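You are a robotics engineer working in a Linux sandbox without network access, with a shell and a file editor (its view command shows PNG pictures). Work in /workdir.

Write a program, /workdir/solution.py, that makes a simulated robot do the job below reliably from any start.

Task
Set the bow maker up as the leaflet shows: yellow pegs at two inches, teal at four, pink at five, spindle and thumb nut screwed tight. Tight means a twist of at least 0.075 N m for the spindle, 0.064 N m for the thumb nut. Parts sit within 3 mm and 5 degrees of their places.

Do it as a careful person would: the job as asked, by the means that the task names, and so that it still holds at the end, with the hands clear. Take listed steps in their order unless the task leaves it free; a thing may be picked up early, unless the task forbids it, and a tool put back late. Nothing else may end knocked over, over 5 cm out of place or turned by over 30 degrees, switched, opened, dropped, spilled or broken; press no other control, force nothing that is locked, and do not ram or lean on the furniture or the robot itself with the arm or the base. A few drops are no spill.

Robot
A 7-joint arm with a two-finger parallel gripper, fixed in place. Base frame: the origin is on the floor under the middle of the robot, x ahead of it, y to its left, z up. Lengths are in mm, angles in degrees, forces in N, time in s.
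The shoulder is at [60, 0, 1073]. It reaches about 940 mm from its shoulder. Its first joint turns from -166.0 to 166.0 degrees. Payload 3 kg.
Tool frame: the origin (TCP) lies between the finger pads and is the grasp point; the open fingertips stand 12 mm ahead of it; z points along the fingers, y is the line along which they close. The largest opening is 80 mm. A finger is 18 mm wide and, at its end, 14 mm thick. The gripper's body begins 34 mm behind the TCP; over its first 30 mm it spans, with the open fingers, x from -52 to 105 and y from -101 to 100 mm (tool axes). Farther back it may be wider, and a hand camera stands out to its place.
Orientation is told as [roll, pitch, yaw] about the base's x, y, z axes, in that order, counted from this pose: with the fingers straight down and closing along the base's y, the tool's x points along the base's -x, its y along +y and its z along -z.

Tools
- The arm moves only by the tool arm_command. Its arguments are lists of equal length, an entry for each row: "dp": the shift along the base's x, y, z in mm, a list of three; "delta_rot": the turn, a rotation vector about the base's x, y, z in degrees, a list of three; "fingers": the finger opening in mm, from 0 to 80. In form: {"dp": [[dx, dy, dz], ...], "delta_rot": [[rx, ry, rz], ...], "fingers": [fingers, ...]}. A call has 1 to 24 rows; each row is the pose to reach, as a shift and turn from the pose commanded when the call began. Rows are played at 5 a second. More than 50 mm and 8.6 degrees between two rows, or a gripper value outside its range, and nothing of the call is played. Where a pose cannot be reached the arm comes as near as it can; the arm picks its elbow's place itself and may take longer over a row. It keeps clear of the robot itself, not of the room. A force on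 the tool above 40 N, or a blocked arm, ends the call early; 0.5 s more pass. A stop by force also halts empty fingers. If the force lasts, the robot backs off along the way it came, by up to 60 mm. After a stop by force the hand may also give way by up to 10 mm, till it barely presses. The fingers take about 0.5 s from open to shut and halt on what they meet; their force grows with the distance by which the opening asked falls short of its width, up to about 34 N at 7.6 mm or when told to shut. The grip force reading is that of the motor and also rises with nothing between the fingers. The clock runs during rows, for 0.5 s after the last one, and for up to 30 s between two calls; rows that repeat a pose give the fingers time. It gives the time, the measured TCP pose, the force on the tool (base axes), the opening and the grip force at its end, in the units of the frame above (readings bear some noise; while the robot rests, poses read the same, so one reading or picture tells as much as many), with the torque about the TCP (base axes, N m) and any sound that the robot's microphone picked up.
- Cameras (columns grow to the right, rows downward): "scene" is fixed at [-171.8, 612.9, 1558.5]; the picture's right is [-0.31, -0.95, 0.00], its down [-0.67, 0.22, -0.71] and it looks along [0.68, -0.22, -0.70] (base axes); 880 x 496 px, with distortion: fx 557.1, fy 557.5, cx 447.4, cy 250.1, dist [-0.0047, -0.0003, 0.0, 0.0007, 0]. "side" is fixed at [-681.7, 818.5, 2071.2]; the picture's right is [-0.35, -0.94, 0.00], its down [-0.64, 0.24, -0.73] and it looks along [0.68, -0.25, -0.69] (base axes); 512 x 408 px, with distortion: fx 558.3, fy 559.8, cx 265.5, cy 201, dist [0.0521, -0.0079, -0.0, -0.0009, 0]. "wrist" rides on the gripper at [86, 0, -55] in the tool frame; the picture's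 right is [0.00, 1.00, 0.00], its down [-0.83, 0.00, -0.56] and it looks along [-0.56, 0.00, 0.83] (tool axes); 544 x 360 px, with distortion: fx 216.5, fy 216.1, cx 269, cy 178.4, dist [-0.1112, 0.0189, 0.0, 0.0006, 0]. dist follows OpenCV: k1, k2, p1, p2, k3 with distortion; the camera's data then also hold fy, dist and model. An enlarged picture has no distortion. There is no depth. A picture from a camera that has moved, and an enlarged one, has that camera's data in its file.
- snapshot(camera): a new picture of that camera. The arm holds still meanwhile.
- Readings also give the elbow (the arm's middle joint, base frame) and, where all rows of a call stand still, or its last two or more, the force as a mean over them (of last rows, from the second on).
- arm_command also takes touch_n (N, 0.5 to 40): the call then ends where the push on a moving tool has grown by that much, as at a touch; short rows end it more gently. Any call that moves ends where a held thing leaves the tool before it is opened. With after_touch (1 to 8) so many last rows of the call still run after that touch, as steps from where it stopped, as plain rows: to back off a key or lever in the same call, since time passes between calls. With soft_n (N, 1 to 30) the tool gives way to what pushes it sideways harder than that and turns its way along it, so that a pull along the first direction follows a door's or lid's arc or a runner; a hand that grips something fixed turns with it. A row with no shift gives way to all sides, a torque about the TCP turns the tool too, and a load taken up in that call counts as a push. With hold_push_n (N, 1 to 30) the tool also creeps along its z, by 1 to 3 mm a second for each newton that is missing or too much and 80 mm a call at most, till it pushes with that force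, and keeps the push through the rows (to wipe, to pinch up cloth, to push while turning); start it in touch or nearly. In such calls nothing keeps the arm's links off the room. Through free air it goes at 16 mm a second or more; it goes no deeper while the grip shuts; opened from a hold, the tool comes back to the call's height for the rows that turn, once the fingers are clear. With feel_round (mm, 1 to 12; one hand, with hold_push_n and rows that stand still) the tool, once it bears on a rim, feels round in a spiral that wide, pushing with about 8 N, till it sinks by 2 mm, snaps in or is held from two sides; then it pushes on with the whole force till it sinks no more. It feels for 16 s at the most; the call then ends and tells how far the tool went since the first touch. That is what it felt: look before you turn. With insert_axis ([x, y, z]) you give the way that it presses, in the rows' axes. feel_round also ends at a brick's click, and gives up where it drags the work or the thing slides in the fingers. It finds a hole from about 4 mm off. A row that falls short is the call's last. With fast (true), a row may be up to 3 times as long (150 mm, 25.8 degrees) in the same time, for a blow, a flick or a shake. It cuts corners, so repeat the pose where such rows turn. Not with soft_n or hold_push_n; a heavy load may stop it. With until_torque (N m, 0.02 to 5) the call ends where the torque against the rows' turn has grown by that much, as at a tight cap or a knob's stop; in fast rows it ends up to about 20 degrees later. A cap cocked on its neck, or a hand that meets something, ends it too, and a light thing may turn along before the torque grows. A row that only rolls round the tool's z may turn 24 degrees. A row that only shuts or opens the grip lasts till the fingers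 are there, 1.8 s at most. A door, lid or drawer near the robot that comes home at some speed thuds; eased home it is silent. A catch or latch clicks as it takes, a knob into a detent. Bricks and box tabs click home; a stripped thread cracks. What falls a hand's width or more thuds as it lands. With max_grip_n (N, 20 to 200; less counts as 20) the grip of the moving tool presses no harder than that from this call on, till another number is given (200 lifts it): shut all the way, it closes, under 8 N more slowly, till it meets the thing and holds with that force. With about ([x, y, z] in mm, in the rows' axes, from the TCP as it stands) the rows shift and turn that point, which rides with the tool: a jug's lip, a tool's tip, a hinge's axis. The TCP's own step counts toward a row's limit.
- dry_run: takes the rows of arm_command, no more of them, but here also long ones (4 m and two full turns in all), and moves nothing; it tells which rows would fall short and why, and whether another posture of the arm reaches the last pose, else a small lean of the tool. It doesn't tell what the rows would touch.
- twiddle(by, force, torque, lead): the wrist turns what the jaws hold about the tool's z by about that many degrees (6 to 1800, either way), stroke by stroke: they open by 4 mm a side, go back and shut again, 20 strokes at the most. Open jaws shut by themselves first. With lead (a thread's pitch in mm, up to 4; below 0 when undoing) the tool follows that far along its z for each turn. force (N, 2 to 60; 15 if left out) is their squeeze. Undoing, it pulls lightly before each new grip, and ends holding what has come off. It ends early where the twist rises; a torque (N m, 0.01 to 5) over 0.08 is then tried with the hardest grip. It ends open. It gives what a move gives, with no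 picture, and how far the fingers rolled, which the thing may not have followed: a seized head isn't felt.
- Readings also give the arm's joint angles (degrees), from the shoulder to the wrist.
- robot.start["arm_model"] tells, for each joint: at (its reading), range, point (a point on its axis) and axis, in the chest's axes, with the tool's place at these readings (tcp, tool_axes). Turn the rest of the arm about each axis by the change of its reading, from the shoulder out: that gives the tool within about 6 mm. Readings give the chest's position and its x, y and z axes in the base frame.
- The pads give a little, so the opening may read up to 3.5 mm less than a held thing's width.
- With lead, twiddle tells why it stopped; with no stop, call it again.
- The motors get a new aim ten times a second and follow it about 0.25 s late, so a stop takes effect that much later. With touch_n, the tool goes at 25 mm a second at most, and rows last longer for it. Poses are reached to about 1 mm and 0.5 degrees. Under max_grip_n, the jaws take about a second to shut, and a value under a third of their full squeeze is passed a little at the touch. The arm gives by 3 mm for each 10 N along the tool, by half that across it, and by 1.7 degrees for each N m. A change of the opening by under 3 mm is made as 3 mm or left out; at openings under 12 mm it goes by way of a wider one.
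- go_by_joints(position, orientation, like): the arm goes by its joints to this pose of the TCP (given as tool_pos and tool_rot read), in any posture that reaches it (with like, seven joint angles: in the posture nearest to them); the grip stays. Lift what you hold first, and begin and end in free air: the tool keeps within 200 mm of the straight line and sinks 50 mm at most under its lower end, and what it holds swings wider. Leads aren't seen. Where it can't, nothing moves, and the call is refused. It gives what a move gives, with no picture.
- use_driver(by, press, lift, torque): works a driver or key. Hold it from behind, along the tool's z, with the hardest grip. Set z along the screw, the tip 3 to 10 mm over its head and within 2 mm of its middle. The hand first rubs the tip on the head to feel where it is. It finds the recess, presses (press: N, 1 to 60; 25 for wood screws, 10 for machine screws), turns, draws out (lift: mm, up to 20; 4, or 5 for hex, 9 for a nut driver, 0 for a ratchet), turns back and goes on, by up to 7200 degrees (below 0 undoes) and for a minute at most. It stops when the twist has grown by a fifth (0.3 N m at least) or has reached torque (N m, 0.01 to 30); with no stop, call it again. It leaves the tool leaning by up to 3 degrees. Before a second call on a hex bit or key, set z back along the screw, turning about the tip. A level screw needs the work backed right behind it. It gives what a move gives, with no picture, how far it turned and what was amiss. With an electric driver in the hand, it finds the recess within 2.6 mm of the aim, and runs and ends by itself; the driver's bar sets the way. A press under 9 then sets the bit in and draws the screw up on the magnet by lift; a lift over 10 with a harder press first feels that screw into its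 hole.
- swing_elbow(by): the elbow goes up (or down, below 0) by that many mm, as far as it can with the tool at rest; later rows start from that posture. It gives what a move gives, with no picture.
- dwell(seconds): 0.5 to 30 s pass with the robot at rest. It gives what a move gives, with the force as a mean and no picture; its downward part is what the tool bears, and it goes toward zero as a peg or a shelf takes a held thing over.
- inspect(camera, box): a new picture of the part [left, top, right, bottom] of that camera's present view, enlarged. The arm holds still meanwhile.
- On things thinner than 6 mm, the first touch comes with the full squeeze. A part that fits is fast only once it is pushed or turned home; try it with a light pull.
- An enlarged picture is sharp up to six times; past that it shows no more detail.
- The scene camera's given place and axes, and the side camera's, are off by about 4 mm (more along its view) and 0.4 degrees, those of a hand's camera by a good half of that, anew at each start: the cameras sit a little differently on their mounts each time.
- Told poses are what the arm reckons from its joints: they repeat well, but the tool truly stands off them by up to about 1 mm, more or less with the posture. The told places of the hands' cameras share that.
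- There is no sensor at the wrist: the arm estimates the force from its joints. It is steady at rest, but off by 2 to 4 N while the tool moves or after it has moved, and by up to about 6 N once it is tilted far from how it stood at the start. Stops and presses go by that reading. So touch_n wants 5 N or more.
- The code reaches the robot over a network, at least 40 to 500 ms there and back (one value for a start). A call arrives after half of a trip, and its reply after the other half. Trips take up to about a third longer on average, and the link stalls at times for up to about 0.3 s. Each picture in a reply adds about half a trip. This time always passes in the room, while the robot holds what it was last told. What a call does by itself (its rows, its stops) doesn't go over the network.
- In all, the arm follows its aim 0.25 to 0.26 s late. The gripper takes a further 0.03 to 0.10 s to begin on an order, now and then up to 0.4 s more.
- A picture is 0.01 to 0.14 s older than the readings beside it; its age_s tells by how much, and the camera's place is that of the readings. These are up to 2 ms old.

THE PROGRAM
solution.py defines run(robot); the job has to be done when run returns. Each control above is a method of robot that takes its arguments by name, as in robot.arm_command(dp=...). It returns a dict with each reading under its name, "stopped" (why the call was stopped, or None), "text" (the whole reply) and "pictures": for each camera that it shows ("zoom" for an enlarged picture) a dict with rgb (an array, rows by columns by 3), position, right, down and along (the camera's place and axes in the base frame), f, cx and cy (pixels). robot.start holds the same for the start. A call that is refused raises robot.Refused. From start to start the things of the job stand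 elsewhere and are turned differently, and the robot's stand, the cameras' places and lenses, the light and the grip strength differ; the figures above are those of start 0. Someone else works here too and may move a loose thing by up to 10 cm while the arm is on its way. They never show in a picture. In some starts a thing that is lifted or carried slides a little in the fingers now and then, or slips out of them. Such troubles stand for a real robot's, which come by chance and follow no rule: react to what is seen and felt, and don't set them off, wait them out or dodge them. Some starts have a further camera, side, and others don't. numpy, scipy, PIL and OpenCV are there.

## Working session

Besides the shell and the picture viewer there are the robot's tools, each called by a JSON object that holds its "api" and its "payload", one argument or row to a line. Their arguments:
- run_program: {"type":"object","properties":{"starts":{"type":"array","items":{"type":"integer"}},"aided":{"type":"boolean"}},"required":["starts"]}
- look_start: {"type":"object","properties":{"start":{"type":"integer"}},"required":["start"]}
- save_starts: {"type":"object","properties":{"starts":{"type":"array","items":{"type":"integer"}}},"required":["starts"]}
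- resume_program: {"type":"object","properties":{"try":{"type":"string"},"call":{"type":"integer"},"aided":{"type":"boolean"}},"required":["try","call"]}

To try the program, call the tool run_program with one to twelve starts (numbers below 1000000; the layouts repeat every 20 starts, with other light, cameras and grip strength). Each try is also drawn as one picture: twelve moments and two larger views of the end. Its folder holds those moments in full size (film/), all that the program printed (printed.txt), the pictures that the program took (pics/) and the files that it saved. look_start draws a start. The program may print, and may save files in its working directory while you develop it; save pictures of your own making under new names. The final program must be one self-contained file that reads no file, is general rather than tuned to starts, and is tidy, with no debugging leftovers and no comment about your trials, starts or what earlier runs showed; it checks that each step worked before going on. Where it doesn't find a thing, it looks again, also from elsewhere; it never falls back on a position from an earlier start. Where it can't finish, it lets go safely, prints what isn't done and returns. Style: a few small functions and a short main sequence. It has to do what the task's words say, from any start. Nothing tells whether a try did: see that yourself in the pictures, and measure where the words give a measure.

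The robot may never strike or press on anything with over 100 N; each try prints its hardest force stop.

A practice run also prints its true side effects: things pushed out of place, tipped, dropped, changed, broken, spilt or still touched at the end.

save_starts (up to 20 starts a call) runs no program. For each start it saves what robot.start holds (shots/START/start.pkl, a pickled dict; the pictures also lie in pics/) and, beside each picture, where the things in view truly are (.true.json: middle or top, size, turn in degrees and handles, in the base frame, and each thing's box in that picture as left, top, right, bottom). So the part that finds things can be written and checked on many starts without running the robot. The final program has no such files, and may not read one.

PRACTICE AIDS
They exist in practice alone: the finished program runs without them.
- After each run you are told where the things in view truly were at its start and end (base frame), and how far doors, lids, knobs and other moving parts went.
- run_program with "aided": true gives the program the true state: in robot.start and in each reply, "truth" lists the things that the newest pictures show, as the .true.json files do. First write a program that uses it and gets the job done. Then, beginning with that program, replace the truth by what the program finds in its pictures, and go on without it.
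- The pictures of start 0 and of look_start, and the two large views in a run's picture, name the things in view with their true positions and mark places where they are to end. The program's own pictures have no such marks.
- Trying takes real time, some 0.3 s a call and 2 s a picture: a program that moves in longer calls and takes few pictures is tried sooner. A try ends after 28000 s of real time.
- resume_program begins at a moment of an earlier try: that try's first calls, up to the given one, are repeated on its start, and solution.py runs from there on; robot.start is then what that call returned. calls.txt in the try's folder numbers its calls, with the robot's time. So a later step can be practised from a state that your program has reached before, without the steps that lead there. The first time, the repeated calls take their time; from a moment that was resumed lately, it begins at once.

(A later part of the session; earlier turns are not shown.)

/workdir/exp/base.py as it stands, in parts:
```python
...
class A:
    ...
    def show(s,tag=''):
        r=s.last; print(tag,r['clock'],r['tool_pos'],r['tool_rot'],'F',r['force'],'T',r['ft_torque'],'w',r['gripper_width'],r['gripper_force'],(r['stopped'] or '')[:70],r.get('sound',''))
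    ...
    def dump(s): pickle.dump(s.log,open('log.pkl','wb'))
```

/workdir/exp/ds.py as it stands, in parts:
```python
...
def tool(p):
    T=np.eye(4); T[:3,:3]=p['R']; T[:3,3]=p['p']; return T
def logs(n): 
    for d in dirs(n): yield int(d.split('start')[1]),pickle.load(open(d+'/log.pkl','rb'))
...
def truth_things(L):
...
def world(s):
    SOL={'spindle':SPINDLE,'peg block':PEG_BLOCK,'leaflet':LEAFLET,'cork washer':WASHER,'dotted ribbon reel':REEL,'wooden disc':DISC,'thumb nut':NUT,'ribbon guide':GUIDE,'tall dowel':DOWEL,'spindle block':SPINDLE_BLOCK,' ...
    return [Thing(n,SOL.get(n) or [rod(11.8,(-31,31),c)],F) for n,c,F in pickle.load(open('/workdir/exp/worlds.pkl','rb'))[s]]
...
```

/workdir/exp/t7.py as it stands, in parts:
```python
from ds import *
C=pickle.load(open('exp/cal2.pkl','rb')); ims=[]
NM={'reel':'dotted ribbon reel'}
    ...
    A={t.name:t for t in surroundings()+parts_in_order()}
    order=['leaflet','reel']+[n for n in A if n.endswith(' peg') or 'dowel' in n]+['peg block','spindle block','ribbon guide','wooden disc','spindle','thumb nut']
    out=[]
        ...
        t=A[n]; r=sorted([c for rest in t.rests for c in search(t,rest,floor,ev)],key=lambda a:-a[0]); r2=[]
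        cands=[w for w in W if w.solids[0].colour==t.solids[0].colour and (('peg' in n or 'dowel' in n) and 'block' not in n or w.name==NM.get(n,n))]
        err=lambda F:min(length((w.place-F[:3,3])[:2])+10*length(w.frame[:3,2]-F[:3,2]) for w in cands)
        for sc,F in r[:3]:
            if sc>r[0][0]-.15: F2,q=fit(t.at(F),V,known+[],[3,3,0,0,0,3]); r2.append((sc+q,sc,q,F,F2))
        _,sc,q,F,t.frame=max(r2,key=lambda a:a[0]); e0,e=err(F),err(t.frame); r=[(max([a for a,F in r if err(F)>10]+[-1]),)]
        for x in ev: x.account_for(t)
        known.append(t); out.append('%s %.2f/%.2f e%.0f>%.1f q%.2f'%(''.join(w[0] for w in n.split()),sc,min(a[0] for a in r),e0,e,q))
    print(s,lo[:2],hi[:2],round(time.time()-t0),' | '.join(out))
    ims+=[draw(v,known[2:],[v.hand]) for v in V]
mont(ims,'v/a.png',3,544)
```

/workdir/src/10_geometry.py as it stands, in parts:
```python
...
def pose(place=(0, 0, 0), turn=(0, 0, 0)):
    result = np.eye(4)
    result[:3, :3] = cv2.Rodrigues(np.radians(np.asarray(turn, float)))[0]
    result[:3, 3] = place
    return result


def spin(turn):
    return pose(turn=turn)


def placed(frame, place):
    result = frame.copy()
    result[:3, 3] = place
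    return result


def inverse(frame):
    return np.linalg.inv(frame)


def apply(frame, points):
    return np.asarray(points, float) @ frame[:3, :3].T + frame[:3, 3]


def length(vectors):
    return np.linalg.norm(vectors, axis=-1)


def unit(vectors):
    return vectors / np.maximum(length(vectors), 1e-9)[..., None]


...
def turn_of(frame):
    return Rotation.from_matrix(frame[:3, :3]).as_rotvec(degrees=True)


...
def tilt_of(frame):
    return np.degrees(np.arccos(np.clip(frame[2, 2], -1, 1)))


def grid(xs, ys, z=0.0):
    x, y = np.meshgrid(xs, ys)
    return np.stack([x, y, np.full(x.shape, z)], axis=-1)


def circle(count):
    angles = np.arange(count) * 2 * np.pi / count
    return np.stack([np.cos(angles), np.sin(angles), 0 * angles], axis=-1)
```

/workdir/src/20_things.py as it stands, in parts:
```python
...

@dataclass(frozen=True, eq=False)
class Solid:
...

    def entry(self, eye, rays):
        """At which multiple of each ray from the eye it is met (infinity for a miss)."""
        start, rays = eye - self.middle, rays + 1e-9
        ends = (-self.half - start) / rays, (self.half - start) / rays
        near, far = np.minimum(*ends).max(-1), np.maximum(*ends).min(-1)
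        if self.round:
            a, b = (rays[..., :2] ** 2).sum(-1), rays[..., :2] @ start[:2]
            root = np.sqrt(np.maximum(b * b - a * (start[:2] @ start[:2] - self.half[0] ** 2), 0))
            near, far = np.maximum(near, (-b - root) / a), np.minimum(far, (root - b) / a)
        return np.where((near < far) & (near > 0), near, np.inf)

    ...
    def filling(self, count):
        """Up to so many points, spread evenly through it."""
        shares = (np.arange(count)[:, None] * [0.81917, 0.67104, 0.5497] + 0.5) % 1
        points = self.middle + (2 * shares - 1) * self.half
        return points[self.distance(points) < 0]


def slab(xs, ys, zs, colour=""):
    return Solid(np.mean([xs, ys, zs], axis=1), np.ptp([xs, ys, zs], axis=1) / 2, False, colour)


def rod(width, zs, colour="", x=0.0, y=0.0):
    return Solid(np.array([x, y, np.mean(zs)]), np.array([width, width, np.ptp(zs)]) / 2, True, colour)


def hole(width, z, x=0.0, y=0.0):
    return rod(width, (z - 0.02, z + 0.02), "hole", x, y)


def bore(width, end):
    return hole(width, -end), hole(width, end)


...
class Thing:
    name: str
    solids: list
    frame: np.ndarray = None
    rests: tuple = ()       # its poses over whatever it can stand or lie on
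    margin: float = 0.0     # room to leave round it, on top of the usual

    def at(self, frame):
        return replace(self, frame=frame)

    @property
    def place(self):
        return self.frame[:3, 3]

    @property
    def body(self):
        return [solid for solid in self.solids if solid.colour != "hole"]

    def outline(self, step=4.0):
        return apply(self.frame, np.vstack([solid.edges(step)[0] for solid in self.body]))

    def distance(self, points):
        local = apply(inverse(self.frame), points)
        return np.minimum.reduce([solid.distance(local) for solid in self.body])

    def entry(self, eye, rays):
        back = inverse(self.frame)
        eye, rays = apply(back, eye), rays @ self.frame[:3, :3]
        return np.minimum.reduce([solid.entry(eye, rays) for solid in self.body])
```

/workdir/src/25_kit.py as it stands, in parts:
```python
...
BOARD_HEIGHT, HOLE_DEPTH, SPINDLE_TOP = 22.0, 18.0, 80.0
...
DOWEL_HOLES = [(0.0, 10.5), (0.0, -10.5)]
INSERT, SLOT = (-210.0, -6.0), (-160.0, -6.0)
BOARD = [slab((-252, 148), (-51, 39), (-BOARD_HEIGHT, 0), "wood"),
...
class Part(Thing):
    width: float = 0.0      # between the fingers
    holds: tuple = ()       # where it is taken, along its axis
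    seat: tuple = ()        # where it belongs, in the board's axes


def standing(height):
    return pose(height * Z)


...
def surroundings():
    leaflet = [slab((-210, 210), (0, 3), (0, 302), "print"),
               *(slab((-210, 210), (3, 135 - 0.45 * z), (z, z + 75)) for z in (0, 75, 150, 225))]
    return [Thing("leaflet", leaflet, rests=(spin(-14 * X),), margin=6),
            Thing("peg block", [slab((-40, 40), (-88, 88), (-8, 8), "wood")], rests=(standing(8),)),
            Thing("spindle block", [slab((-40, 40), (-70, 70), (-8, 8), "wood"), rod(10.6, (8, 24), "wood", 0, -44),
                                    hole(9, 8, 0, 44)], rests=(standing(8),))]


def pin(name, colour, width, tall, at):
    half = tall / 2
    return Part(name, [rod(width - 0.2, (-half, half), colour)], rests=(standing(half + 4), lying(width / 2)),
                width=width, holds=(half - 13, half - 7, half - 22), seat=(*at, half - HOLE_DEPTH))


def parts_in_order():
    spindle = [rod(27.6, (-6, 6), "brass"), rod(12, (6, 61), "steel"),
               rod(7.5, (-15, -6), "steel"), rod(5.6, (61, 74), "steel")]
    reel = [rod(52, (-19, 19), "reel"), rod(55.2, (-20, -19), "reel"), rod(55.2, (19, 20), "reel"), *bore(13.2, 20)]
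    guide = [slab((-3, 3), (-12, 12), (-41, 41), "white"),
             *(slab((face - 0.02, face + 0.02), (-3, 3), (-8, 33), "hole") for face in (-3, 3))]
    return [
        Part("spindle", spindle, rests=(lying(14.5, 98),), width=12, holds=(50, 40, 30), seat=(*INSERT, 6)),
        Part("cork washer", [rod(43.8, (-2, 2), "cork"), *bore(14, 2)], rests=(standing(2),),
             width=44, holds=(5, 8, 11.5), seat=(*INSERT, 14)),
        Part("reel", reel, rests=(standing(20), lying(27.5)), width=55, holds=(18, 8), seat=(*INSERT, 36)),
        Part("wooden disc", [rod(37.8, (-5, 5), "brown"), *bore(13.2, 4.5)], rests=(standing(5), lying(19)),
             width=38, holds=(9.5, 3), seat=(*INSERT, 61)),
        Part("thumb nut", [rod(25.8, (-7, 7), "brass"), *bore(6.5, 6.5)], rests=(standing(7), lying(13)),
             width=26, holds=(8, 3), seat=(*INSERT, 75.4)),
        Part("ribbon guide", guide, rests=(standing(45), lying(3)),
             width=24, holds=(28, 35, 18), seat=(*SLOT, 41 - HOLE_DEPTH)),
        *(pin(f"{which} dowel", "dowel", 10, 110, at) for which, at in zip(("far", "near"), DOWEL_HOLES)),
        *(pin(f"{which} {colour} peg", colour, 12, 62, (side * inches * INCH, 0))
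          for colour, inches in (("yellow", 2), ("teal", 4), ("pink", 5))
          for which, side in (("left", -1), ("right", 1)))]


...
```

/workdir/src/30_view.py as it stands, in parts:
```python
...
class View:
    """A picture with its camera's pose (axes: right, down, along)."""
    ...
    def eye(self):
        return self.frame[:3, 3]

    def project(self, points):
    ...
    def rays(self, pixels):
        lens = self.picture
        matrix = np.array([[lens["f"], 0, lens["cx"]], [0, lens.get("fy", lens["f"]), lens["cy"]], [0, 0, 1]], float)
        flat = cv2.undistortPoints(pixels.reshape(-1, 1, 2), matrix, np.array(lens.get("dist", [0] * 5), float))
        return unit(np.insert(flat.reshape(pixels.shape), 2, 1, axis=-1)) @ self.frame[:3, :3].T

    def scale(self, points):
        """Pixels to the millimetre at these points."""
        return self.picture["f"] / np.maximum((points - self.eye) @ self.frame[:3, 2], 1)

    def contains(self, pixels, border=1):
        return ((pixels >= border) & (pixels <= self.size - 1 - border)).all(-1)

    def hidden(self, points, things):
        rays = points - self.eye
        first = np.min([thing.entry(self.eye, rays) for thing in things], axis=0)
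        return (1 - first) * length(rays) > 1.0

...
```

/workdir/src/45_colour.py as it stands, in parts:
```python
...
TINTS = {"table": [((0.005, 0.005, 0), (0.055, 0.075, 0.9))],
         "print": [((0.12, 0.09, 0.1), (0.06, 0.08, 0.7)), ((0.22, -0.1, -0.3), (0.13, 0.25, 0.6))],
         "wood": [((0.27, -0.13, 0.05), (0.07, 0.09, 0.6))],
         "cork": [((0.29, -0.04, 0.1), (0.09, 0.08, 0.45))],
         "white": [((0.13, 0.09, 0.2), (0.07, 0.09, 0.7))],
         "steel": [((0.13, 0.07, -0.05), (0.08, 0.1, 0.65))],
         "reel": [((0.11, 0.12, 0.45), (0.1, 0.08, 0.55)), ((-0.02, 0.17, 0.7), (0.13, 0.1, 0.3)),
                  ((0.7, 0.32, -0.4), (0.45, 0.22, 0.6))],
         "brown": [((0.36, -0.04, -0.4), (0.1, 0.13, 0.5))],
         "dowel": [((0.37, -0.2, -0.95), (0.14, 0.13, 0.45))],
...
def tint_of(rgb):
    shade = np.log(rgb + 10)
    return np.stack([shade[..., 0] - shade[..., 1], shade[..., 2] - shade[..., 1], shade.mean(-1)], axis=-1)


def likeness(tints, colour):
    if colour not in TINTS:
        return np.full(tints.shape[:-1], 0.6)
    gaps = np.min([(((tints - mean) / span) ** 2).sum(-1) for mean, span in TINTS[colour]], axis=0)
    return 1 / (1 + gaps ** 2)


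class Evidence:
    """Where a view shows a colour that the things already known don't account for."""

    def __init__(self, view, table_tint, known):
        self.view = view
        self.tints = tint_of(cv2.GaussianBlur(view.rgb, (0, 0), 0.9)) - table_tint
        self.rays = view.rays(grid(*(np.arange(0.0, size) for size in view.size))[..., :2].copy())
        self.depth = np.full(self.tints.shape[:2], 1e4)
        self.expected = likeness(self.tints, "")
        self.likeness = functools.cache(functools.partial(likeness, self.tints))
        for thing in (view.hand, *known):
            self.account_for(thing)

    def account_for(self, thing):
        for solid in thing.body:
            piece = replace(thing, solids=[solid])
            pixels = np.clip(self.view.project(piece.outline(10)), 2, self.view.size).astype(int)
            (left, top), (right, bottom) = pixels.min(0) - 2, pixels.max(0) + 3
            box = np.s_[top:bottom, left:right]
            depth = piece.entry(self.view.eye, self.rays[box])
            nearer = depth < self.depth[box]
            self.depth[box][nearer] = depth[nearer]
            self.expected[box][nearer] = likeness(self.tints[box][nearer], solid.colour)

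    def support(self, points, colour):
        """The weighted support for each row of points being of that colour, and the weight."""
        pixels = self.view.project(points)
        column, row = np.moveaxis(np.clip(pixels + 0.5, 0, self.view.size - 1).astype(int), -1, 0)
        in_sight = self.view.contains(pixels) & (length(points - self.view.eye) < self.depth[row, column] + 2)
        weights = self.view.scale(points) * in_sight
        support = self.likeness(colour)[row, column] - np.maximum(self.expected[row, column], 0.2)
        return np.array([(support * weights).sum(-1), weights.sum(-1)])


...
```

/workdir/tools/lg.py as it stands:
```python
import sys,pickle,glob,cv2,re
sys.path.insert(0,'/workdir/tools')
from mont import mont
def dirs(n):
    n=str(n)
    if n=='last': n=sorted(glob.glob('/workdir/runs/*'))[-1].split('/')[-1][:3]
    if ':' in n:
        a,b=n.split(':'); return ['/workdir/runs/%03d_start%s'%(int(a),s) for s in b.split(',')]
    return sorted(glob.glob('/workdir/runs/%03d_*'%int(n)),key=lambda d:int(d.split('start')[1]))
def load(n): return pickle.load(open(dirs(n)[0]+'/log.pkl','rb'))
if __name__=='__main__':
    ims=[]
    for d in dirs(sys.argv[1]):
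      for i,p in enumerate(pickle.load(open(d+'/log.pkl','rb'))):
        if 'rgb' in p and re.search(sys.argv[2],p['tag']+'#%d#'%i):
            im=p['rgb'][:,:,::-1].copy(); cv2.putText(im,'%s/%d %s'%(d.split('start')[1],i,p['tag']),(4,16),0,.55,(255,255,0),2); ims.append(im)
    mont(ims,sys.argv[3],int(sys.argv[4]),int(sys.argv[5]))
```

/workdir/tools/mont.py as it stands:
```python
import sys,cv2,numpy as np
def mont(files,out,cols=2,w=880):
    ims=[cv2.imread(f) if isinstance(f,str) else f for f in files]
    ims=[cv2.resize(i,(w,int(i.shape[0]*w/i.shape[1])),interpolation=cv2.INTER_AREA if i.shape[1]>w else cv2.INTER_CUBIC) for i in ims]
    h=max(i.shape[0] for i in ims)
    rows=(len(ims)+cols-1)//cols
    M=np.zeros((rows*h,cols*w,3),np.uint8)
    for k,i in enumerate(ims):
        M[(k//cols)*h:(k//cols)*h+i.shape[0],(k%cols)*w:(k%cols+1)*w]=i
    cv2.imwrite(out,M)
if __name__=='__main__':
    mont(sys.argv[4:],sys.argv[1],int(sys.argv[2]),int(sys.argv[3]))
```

```bash
cd /workdir && python3 - <<'E'
import sys; sys.path.insert(0,'exp')
from ds import *
for s,L in logs('12:1,14'):
    W=truth_things(L); pb=[t for t in W if t.name=='peg block'][0]; print(np.array([apply(inverse(pb.frame),t.place)[:2] for t in W if t.name in('loop peg','tall dowel')]).T)
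    W=world(s); sb=[t for t in W if t.name=='spindle block'][0]; print([(apply(inverse(sb.frame),t.place),turn_of(inverse(sb.frame)@t.frame)) for t in W if t.name in('cork washer','ribbon guide')])
E
python3 - <<'E'
p='/workdir/src/45_colour.py'; s=open(p).read()
s=s[:s.index('def likeness(')]+'''def likeness(tints, colour):
    """How much tints look like a colour, from 0 to 1; not a number where there is no colour to go by."""
    if not colour:
        return np.full(tints.shape[:-1], np.nan)
    gaps = np.min([(((tints - mean) / span) ** 2).sum(-1) for name in colour.split() for mean, span in TINTS[name]], 0)
    return 1 / (1 + gaps ** 2)


class Evidence:
    """Where a view shows a colour that the things already known don't account for."""

    def __init__(self, view, table_tint, known):
        self.view = view
        tints = tint_of(cv2.GaussianBlur(view.rgb, (0, 0), 0.8)) - table_tint
        self.likeness = functools.cache(functools.partial(likeness, tints))
        self.rays = view.rays(grid(*(np.arange(0.0, size) for size in view.size))[..., :2].copy())
        self.depth = np.full(tints.shape[:2], 1e4)
        self.expected = likeness(tints, "")
        for thing in (view.hand, *known):
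            self.account_for(thing)

    def render(self, thing):
        """The box round the thing, and in it its depth and how much the picture looks like it."""
        corners = np.vstack([solid.middle + solid.half * CORNERS for solid in thing.body])
        pixels = np.clip(self.view.project(apply(thing.frame, corners)), 2, self.view.size).astype(int)
        (left, top), (right, bottom) = pixels.min(0) - 2, pixels.max(0) + 3
        box = np.s_[top:bottom, left:right]
        depths = thing.entries(self.view.eye, self.rays[box])
        looks = np.array([self.likeness(solid.colour)[box] for solid in thing.body])
        return box, depths.min(0), np.take_along_axis(looks, depths.argmin(0)[None], 0)[0]

    def account_for(self, thing):
        box, depth, looks = self.render(thing)
        nearer = depth < self.depth[box]
        self.depth[box][nearer], self.expected[box][nearer] = depth[nearer], np.maximum(looks[nearer], 0.3)

    def gain(self, thing):
        """How many more pixels the thing accounts for than it contradicts, and how many it covers."""
        box, depth, looks = self.render(thing)
        support = (looks - self.expected[box])[depth < self.depth[box]]
        return np.array([np.nansum(support), np.isfinite(support).sum()])

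    def support(self, points, colour):
        """The weighted support for each row of points being of that colour, and the weight."""
        pixels = self.view.project(points)
        column, row = np.moveaxis(np.clip(pixels + 0.5, 0, self.view.size - 1).astype(int), -1, 0)
        support = self.likeness(colour)[row, column] - self.expected[row, column]
        in_sight = self.view.contains(pixels) & (length(points - self.view.eye) < self.depth[row, column] + 2)
        weights = self.view.scale(points) * (in_sight & np.isfinite(support))
        return np.array([np.nansum(support * weights, -1), weights.sum(-1)])


def gain(thing, evidence):
    return sum(each.gain(thing) for each in evidence)


def presence(thing, evidence):
    """How well the views bear out that the thing is there, from -1 to 1."""
    explained, covered = gain(thing, evidence)
    return explained / (covered + 20)


def likely_poses(thing, rest, floor, evidence):
    """A rough search for the thing, resting in this way on any point of the floor."""
    core, size = thing.body[0], max(solid.half.max() for solid in thing.body)
    probes = (floor + rest[:3, 3])[:, None] + 0.6 * core.half[:2].min() * circle(4)
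    support, weight = sum(each.support(probes, core.colour) for each in evidence)
    seeds = floor[np.argsort(-support / (weight + 1))[:int(100 + size ** 2 / 3)]][::1 + int(size / 30) ** 2]
    turns = [0] if tilt_of(rest) < 1 and core.round else range(0, 360, 12)
    frames = np.array([pose(seed, turn * Z) @ rest for seed in seeds for turn in turns])
    areas = np.array([solid.half.prod() ** (2 / 3) for solid in thing.body])
    support, weight = sum(each.support(solid.filling(count) @ frames[:, :3, :3].transpose(0, 2, 1)
                                       + frames[:, None, :3, 3], solid.colour) for each in evidence
                          for solid, count in zip(thing.body, 1 + (50 * areas / areas.sum()).astype(int)))
    frames = frames[np.argsort(-support / (weight + 8))]
    while len(frames):
        yield frames[0]
        frames = frames[length((frames - frames[0])[:, :3] @ [0, 20, 0, 1]) > 20]


def search(thing, floor, evidence):
    """The pose in which the thing accounts for most of what the views show."""
    thing = replace(thing, solids=[solid for solid in (*thing.body, *thing.load) if solid.colour])
    found = [climb(thing.at(frame), evidence) for rest in thing.rests
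             for frame in itertools.islice(likely_poses(thing, rest, floor, evidence), 3)]
    return max(found, key=lambda each: gain(each, evidence)[0] * abs(presence(each, evidence))).frame


def climb(thing, evidence):
    size = max(solid.half.max() for solid in thing.body)
    stride, best = 2 + size / 10, gain(thing, evidence)[0]
    while stride > 0.9:
        before = best
        for x, y, turn in stride * np.vstack([np.eye(3), -np.eye(3)]):
            moved = thing.at(placed(spin(np.degrees(turn / size) * Z) @ thing.frame, thing.place + [x, y, 0]))
            explained = gain(moved, evidence)[0]
            if explained > best + 0.1:
                thing, best = moved, explained
        if best == before:
            stride /= 2
    return thing
'''
open(p,'w').write(s)
p='/workdir/src/20_things.py'; s=open(p).read()
s=s.replace('''    def entry(self, eye, rays):
        back''','''    def entries(self, eye, rays):
        back''').replace('return np.minimum.reduce([solid.entry(eye, rays) for solid in self.body])','return np.array([solid.entry(eye, rays) for solid in self.body])')
s=s.replace("    margin: float","    load: tuple = ()        # the look of what stands in it, to know it by\n    margin: float")
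s=s.replace("@dataclass(frozen=True, eq=False)","CORNERS = np.array(list(itertools.product((-1, 0, 1), repeat=3)))\n\n\n@dataclass(frozen=True, eq=False)")
open(p,'w').write(s)
p='/workdir/src/30_view.py'; s=open(p).read(); open(p,'w').write(s.replace('thing.entry(self.eye, rays)','thing.entries(self.eye, rays).min(0)'))
p='/workdir/src/25_kit.py'; s=open(p).read()
a=s.index('            Thing("peg block"'); b=s.index('def pin(')
s=s[:a]+'''            Thing("peg block", [slab((-40, 40), (-88, 88), (-8, 8), "wood")], rests=(standing(8),),
                  load=[rod(12, (8, 58), "yellow teal pink dowel", *at) for at in SOCKETS]),
            Thing("spindle block", [slab((-40, 40), (-70, 70), (-8, 8), "wood"), rod(10.6, (8, 24), "wood", 0, -44),
                                    hole(9, 8, 0, 44)], rests=(standing(8),),
                  load=[rod(44, (16, 20), "cork", 0, -44), slab((-12, 12), (-1, 5), (8, 78), "white")])]


'''+s[b:]
s=s.replace("INSERT, SLOT =","SOCKETS = list(itertools.product((-21, 21), (-66, -22, 22, 66)))\nINSERT, SLOT =")
s=s.replace("    seat: tuple = ()  ","    homes: tuple = ()       # where it may be kept: a block's name and a pose in it\n    seat: tuple = ()  ")
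s=s.replace("seat=(*at, half - HOLE_DEPTH))","seat=(*at, half - HOLE_DEPTH),\n                homes=[(\"peg block\", pose((*socket, half - 4))) for socket in SOCKETS])")
s=s.replace("seat=(*INSERT, 14))","seat=(*INSERT, 14), homes=[(\"spindle block\", pose((0, -44, 18)))])")
s=s.replace("seat=(*SLOT, 41 - HOLE_DEPTH))","seat=(*SLOT, 41 - HOLE_DEPTH),\n             homes=[(\"spindle block\", pose((0, 2, 37), 90 * Z))])")
open(p,'w').write(s)
p='/workdir/exp/t7.py'; s=open(p).read()
a=s.index("        t=A[n]"); b=s.index("    print(s,lo")
s=s[:a]+'''        t=A[n]
        cands=[w for w in W if w.solids[0].colour==t.solids[0].colour and (('peg' in n or 'dowel' in n) and 'block' not in n or w.name==NM.get(n,n))]
        err=lambda F:min(length((w.place-F[:3,3])[:2])+10*length(w.frame[:3,2]-F[:3,2]) for w in cands)
        if getattr(t,'homes',0): F=max((A[b].frame@h for b,h in t.homes),key=lambda F:presence(t.at(F),ev))
        else: F=search(t,floor,ev)
        t.frame,q=fit(t.at(F),V,known+[],[2,2,0,0,0,2]); sc=presence(t,ev); e0,e=err(F),err(t.frame)
        for x in ev: x.account_for(t)
        known.append(t); ST[n.replace('left ','').replace('right ','').replace('far ','').replace('near ','')].append([sc,q,e0,e])
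        if e>5: out.append('%s %.2f e%.0f>%.1f q%.2f'%(n,sc,e0,e,q))
'''+s[b:]
s=s.replace("order=['leaflet','reel']+[n for n in A if n.endswith(' peg') or 'dowel' in n]+['peg block','spindle block','ribbon guide',","order=['leaflet','peg block','spindle block']+[n for n in A if n.endswith(' peg') or 'dowel' in n]+['cork washer','ribbon guide','reel',")
s=s.replace("NM={","import collections; ST=collections.defaultdict(list)\nNM={")+"for k,a in ST.items(): print(k,np.min(a,0)[:2],np.mean(a,0),np.max(a,0)[2:])\n"
open(p,'w').write(s)
E
cd /workdir; python3 exp/t7.py 12
```

```text
[[-20.76  20.47 -21.48  21.72 -20.97  20.97 -20.73  21.22]
 [ 65.87  66.57  22.2  -65.61 -22.18  22.18 -65.6  -21.23]]
[(array([-0.16,  1.76, 29.  ]), array([ 0.  ,  0.  , 89.55])), (array([ -0.37, -44.15,  10.  ]), array([ 0.  ,  0.  , -0.06]))]
[[-20.29  21.72 -20.76  21.33 -21.22  21.25 -20.68  20.79]
 [ 65.33  65.8   21.29 -66.3  -22.75  21.75 -66.76 -22.29]]
[(array([ 0.2 ,  1.84, 29.  ]), array([ 0.  ,  0.  , 91.38])), (array([ -0.1 , -44.17,  10.  ]), array([0.  , 0.  , 0.42]))]
1 [-536. -216.] [516. 288.] 15 leaflet 0.36 e10>9.8 q0.20 | wooden disc 0.00 e332>331.5 q0.00
2 [-540. -216.] [516. 292.] 14 leaflet 0.39 e9>9.3 q0.25 | reel 0.36 e124>125.4 q0.44
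3 [-540. -216.] [516. 288.] 13 leaflet 0.23 e8>8.5 q0.22 | reel 0.20 e168>168.5 q0.29
5 [-540. -216.] [516. 288.] 14 leaflet 0.35 e11>11.4 q0.18 | reel 0.37 e262>254.8 q0.53 | spindle 0.36 e407>407.6 q0.57 | thumb nut 0.26 e16>17.2 q0.27
6 [-540. -216.] [516. 288.] 13 leaflet 0.41 e10>10.7 q0.31 | spindle 0.47 e222>219.8 q0.24
8 [-540. -212.] [512. 288.] 14 leaflet 0.35 e9>8.9 q0.15 | cork washer -0.41 e88>85.7 q0.19 | reel 0.30 e111>111.6 q0.40 | spindle 0.47 e191>191.7 q0.39
10 [-540. -216.] [516. 288.] 14 leaflet 0.17 e11>9.5 q0.49 | spindle block 0.22 e31>33.1 q0.28 | cork washer 0.00 e86>86.4 q0.00 | ribbon guide 0.07 e32>34.3 q0.23
12 [-540. -212.] [512. 292.] 12 thumb nut 0.31 e15>16.9 q0.32
14 [-540. -212.] [516. 292.] 13 leaflet -0.04 e10>9.7 q0.15 | peg block 0.04 e42>41.7 q0.34 | cork washer 0.00 e88>87.8 q0.00 | spindle 0.02 e193>195.8 q0.29
15 [-540. -216.] [516. 288.] 13 
16 [-540. -212.] [516. 288.] 13 
18 [-536. -216.] [516. 288.] 15 leaflet 0.19 e30>27.6 q0.16 | spindle 0.42 e149>147.4 q0.23
leaflet [-0.04  0.15] [0.35 0.32 9.49 8.83] [29.86 27.6 ]
peg block [0.04 0.34] [0.18 0.71 4.39 4.29] [42.42 41.7 ]
spindle block [0.22 0.28] [0.31 0.64 3.44 3.54] [30.81 33.13]
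dowel [0. 0.] [0.23 0.8  2.99 2.95] [5.12 4.57]
yellow peg [0.   0.64] [0.37 0.76 1.07 0.85] [2.18 1.64]
teal peg [0.14 0.69] [0.32 0.78 1.14 0.9 ] [2.36 1.85]
pink peg [-0.06  0.75] [0.34 0.82 1.12 0.83] [2.52 1.66]
cork washer [-0.41  0.  ] [ 0.22  0.38 22.63 22.24] [87.77 87.77]
ribbon guide [-0.01  0.23] [0.14 0.61 4.15 3.77] [32.34 34.27]
reel [0.2  0.29] [ 0.45  0.58 55.9  55.4 ] [261.78 254.83]
wooden disc [0. 0.] [ 0.16  0.77 28.54 28.12] [331.5 331.5]
spindle [0.02 0.23] [ 0.26  0.44 98.23 97.87] [406.86 407.62]
thumb nut [0.13 0.27] [0.31 0.66 3.59 3.44] [15.6  17.19]
```

```bash
cd /workdir && python3 exp/t7.py 12:2,10,14 | head -3
```

```text
2 [-540. -216.] [516. 292.] 14 leaflet 0.39 e9>9.3 q0.25 | reel 0.36 e124>125.4 q0.44
10 [-540. -216.] [516. 288.] 15 leaflet 0.17 e11>9.5 q0.49 | spindle block 0.22 e31>33.1 q0.28 | cork washer 0.00 e86>86.4 q0.00 | ribbon guide 0.07 e32>34.3 q0.23
14 [-540. -212.] [516. 292.] 15 leaflet -0.04 e10>9.7 q0.15 | peg block 0.04 e42>41.7 q0.34 | cork washer 0.00 e88>87.8 q0.00 | spindle 0.02 e193>195.8 q0.29
```

View /workdir/v/a.png

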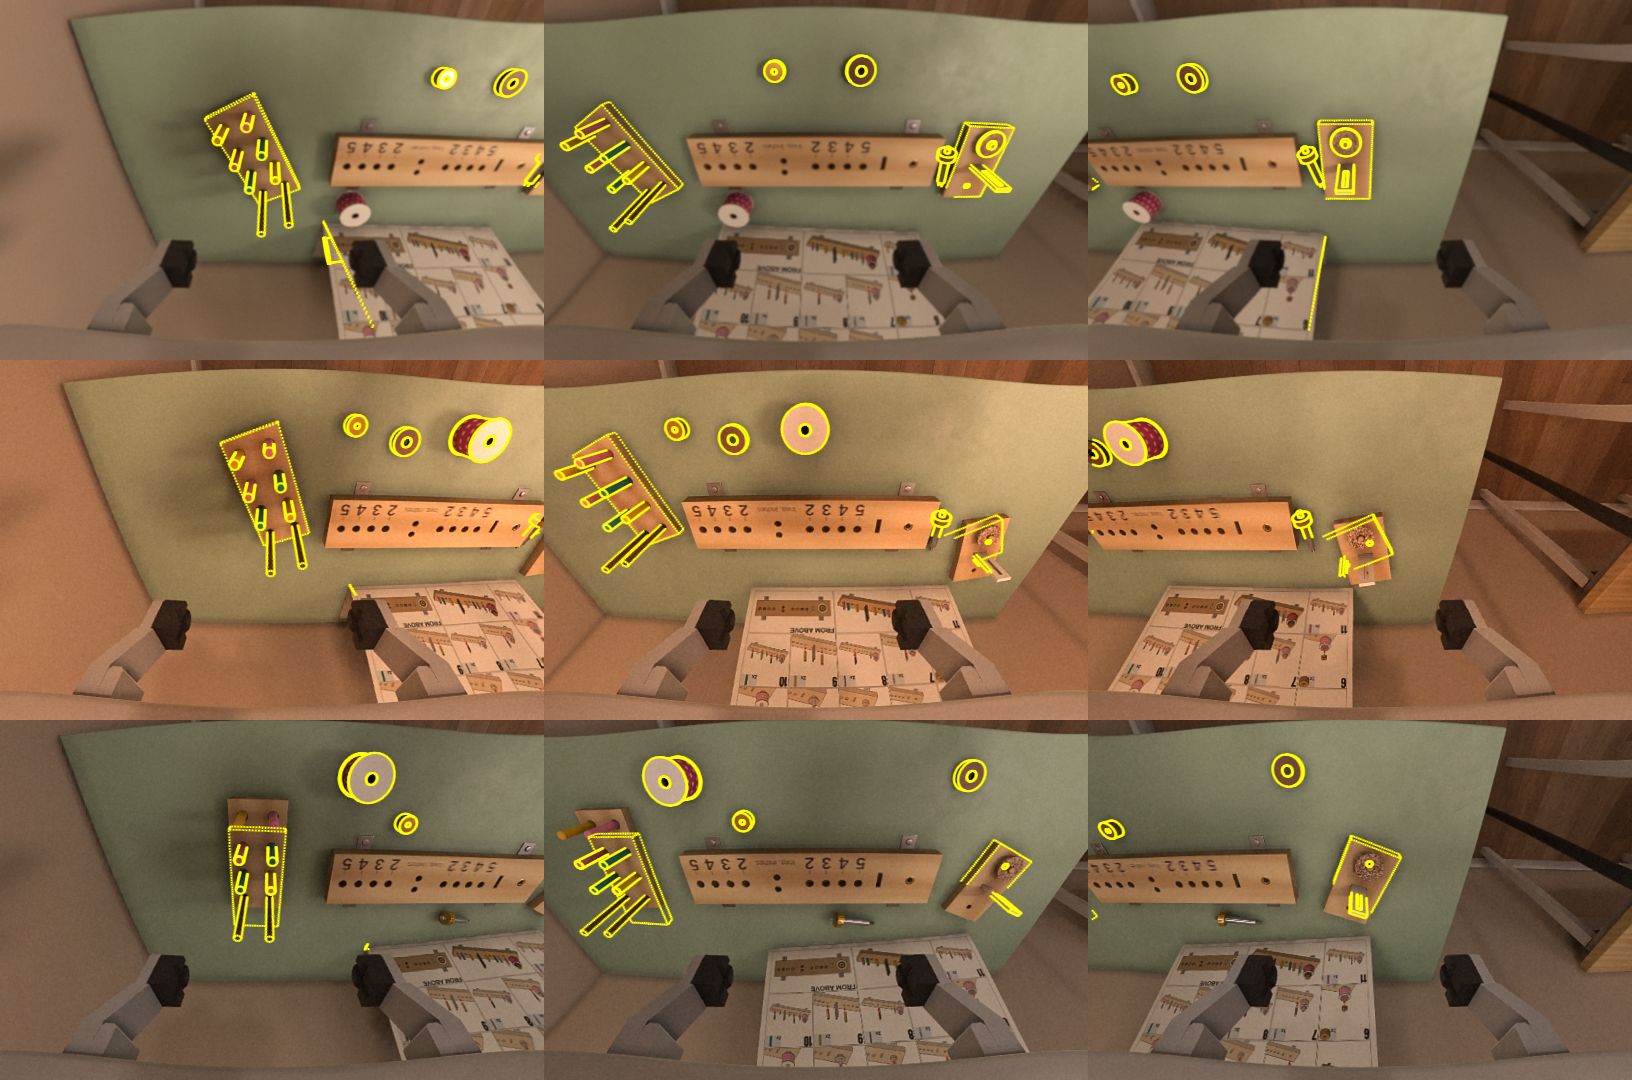

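```bash
cd /workdir && cat > exp/t5.py <<'E'
from ds import *
import collections
C=pickle.load(open('exp/cal2.pkl','rb')); ALL=collections.defaultdict(list)
for s,L in logs(12):
    S=collections.defaultdict(list)
    B,M=C[s]; W=world(s)+[Thing('table',[slab((-400,400),(-170,130),(-50,-22),'table')],B)]; cols=np.array([so.colour for t in W for so in t.body]); 
    for p in L[3:]:
        if p['tag'] !='survey': continue
        v=View(p,tool(p)@M); px=grid(np.arange(0,v.size[0],1.),np.arange(0,236,1.))[...,:2].copy(); rays=v.rays(px)
        D=np.concatenate([t.entries(v.eye,rays) for t in W]); lab=np.where(np.isfinite(D.min(0)),cols[D.argmin(0)],'')
        f=tint_of(cv2.GaussianBlur(v.rgb,(0,0),.8))[:236]
        for c in set(cols): S[c].append(f[cv2.erode((lab==c).astype(np.uint8),np.ones((3,3)))>0])
    ref=np.median(np.vstack(S['table']),0)
    print(s,*[c[:2]+str(np.median(np.vstack(S[c]),0)-ref).replace('0.','.') for c in('wood','brass','steel','brown','dowel','white')])
    for c in S: ALL[c].append(np.vstack(S[c])-ref)
pickle.dump(ALL,open('exp/cols.pkl','wb'))
for c in ALL:
    if c: print(c,np.array([likeness(x,c).mean() for x in ALL[c]]),np.mean([likeness(x,'table').mean() for x in ALL[c]]).round(2))
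E
python3 exp/t5.py
```

```text
1 wo[ .27 -.12  .12] br[ .33 -.62 -.47] st[ .12  .07 -.18] br[ .37 -.13 -.59] do[ .38 -.23 -.9 ] wh[.16 .07 .2 ]
2 wo[ .27 -.13  .09] br[ .29 -.55 -.36] st[ .15  .06 -.35] br[ .34 -.04 -.45] do[ .35 -.18 -.8 ] wh[.19 .02 .06]
3 wo[ .27 -.13  .09] br[ .31 -.57 -.31] st[.09 .12 .12] br[ .35 -.05 -.4 ] do[ .36 -.2  -.8 ] wh[.17 .01 .16]
5 wo[ .27 -.12  .14] br[ .29 -.57 -.37] st[ .11  .07 -.15] br[ .37 -.11 -.62] do[ .32 -.2  -.77] wh[.17 .02 .1 ]
6 wo[ .26 -.12  .07] br[ .31 -.58 -.33] st[ .12  .08 -.14] br[ .33  .01 -.39] do[ .39 -.21 -.89] wh[.16 .04 .09]
8 wo[ .27 -.13  .05] br[ .34 -.58 -.44] st[ .12  .04 -.32] br[ .33 -.03 -.26] do[ .35 -.18 -.81] wh[.16 .05 .21]
10 wo[ .26 -.13  .08] br[ .35 -.61 -.36] st[ .13  .06 -.27] br[ .35 -.04 -.42] do[ .41 -.24 -.88] wh[.15 .05 .12]
12 wo[ .26 -.13  .13] br[ .3  -.57 -.3 ] st[.06 .15 .2 ] br[ .35 -.06 -.5 ] do[ .37 -.22 -.92] wh[.15 .04 .18]
14 wo[ .28 -.13  .08] br[ .33 -.59 -.47] st[.07 .14 .1 ] br[ .31  .01 -.2 ] do[ .39 -.21 -.88] wh[.15 .07 .23]
15 wo[ .27 -.13  .09] br[ .29 -.56 -.31] st[ .1   .09 -.1 ] br[ .38 -.14 -.64] do[ .39 -.23 -.91] wh[.17 .02 .12]
16 wo[ .26 -.13  .13] br[ .36 -.63 -.52] st[ .13  .06 -.18] br[ .36 -.06 -.58] do[ .33 -.2  -.87] wh[.17 .02 .1 ]
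18 wo[ .26 -.12  .11] br[ .24 -.5  -.03] st[ .07  .11 -.04] br[ .36 -.05 -.44] do[ .17 -.07 -.51] wh[.15 .05 .2 ]
dowel [0.7  0.64 0.6  0.55 0.82 0.58 0.68 0.77 0.74 0.75 0.57 0.19] 0.02
wood [0.79 0.79 0.77 0.78 0.75 0.78 0.7  0.77 0.77 0.76 0.76 0.76] 0.01
white [0.75 0.41 0.46 0.45 0.57 0.65 0.66 0.61 0.75 0.52 0.47 0.61] 0.02
brown [0.51 0.56 0.5  0.55 0.5  0.64 0.58 0.53 0.52 0.46 0.7  0.49] 0.01
steel [0.87 0.73 0.55 0.85 0.78 0.79 0.79 0.35 0.43 0.63 0.85 0.53] 0.06
teal [0.83 0.85 0.85 0.88 0.82 0.82 0.84 0.88 0.89 0.86 0.85 0.87] 0.0
cork [0.86 0.87 0.83 0.83 0.85 0.88 0.76 0.86 0.79 0.81 0.83 0.83] 0.0
reel [0.86 0.84 0.83 0.83 0.83 0.83 0.82 0.81 0.86 0.81 0.83 0.84] 0.02
brass [0.72 0.61 0.69 0.63 0.83 0.82 0.81 0.72 0.74 0.6  0.75 0.51] 0.01
table [0.96 0.95 0.93 0.94 0.91 0.93 0.93 0.93 0.94 0.93 0.92 0.92] 0.93
pink [0.84 0.86 0.84 0.84 0.82 0.83 0.87 0.86 0.84 0.83 0.81 0.83] 0.0
print [0.99 0.98 0.97 0.95 0.97 0.98 0.96 0.95 0.94 0.98 0.94 0.99] 0.04
yellow [0.86 0.88 0.87 0.9  0.84 0.87 0.82 0.89 0.89 0.85 0.84 0.87] 0.0
```

```bash
cd /workdir && python3 - <<'E'
p='/workdir/src/45_colour.py'; s=open(p).read()
s=s.replace('''"white": [((0.13, 0.09, 0.2), (0.07, 0.09, 0.7))],''','''"white": [((0.12, 0.1, 0.3), (0.07, 0.08, 0.6)), ((0.18, 0.02, 0.05), (0.06, 0.08, 0.5))],
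         "glare": [((0, 0.17, 0.55), (0.13, 0.1, 0.45))],
         "ribbon": [((0.7, 0.32, -0.4), (0.45, 0.22, 0.6))],''')
s=s.replace('''"steel": [((0.13, 0.07, -0.05), (0.08, 0.1, 0.65))],
         "reel": [((0.11, 0.12, 0.45), (0.1, 0.08, 0.55)), ((-0.02, 0.17, 0.7), (0.13, 0.1, 0.3)),
                  ((0.7, 0.32, -0.4), (0.45, 0.22, 0.6))],
         "brown": [((0.36, -0.04, -0.4), (0.1, 0.13, 0.5))],''','''"steel": [((0.12, 0.08, -0.1), (0.085, 0.1, 0.6))],
         "brown": [((0.37, -0.08, -0.55), (0.1, 0.13, 0.45)), ((0.27, 0.05, -0.1), (0.09, 0.08, 0.35))],''')
s=s.replace('''    areas = np.array([solid.half.prod()''','''    if thing.faces_robot:
        frames = frames[(frames[:, :3, 1] * unit(frames[:, :3, 3] * [1, 1, 0])).sum(-1) > 0.3]
    areas = np.array([solid.half.prod()''')
open(p,'w').write(s)
p='/workdir/src/25_kit.py'; s=open(p).read()
s=s.replace('margin=6)','margin=6, faces_robot=True)').replace('rod(12, (6, 61), "steel")','rod(12, (6, 61), "steel glare")')
s=s.replace('''    reel = [rod(52, (-19, 19), "reel"), rod(55.2, (-20, -19), "reel"), rod(55.2, (19, 20), "reel"), *bore(13.2, 20)]''','''    reel = [rod(52, (-19, 19), "ribbon white glare"), *bore(13.2, 20),
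            rod(55.2, (-20, -19), "white glare"), rod(55.2, (19, 20), "white glare")]''')
open(p,'w').write(s)
p='/workdir/src/20_things.py'; s=open(p).read()
s=s.replace("on top of the usual\n","on top of the usual\n    faces_robot: bool = False\n"); open(p,'w').write(s)
E
python3 exp/t4.py | head -12;  python3 exp/t7.py 12
```

```text
[761.79 761.93 761.42 762.12 762.78 761.98 762.09 762.04 761.52 761.45 762.87 762.12]
tall dowel mean [0.35 0.63 0.97] sd [0.6  0.51 0.02] max 1.47 qmin 0.93
loop peg mean [-0.55 -0.1   0.89] sd [0.7  0.58 0.05] max 2.06 qmin 0.76
ribbon guide mean [-0.56  0.22  0.77] sd [0.51 0.45 0.05] max 1.51 qmin 0.68
cork washer mean [-0.24  0.16  0.71] sd [0.59 0.5  0.03] max 1.08 qmin 0.66
dotted ribbon reel mean [-0.19  0.16  0.89] sd [0.58 0.37 0.07] max 1.25 qmin 0.77
wooden disc mean [-0.14  0.15  0.93] sd [0.56 0.53 0.01] max 1.12 qmin 0.91
spindle mean [-0.19  0.28  0.73] sd [0.61 0.61 0.04] max 1.49 qmin 0.64
thumb nut mean [-0.09  0.16  0.9 ] sd [0.47 0.34 0.01] max 0.95 qmin 0.88
peg block mean [ 0.39 -1.03  0.53] sd [1.12 1.37 0.04] max 3.88 qmin 0.46
leaflet mean [1.94 1.11 0.57] sd [1.11 1.13 0.04] max 3.98 qmin 0.52
spindle block mean [ 0.74 -0.97  0.44] sd [0.79 1.6  0.05] max 4.29 qmin 0.34
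1 [-536. -216.] [516. 288.] 14 
2 [-540. -216.] [516. 292.] 14 
3 [-540. -216.] [516. 288.] 12 
5 [-540. -216.] [516. 288.] 13 thumb nut 0.26 e16>17.2 q0.27
6 [-540. -216.] [516. 288.] 15 peg block 0.19 e7>6.4 q0.73
8 [-540. -212.] [512. 288.] 17 
10 [-540. -216.] [516. 288.] 14 
12 [-540. -212.] [512. 292.] 15 thumb nut 0.31 e15>16.9 q0.32
14 [-540. -212.] [516. 292.] 16 
15 [-540. -216.] [516. 288.] 14 
16 [-540. -212.] [516. 288.] 15 
18 [-536. -216.] [516. 288.] 16 
leaflet [0.6 0.5] [0.61 0.56 2.35 0.98] [6.06 3.77]
peg block [0.16 0.58] [0.2  0.72 1.85 1.82] [7.48 6.42]
spindle block [0.27 0.56] [0.31 0.69 1.89 1.61] [4.43 2.87]
dowel [0.14 0.7 ] [0.24 0.84 1.4  1.6 ] [2.92 3.13]
yellow peg [0.25 0.64] [0.4  0.76 1.1  0.85] [2.5  1.65]
teal peg [0.22 0.69] [0.33 0.78 1.07 0.87] [2.32 1.67]
pink peg [0.25 0.75] [0.36 0.82 1.   0.84] [2.32 1.79]
cork washer [0.25 0.4 ] [0.33 0.47 0.9  0.64] [1.98 1.21]
ribbon guide [0.31 0.5 ] [0.38 0.65 0.9  0.85] [1.96 1.24]
reel [0.42 0.56] [0.5  0.66 1.14 0.79] [2.62 1.49]
wooden disc [0.22 0.75] [0.27 0.84 1.03 0.62] [1.7  1.45]
spindle [0.17 0.42] [0.27 0.52 1.95 1.26] [3.39 2.41]
thumb nut [0.13 0.27] [0.31 0.66 3.57 3.42] [15.53 17.18]
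```

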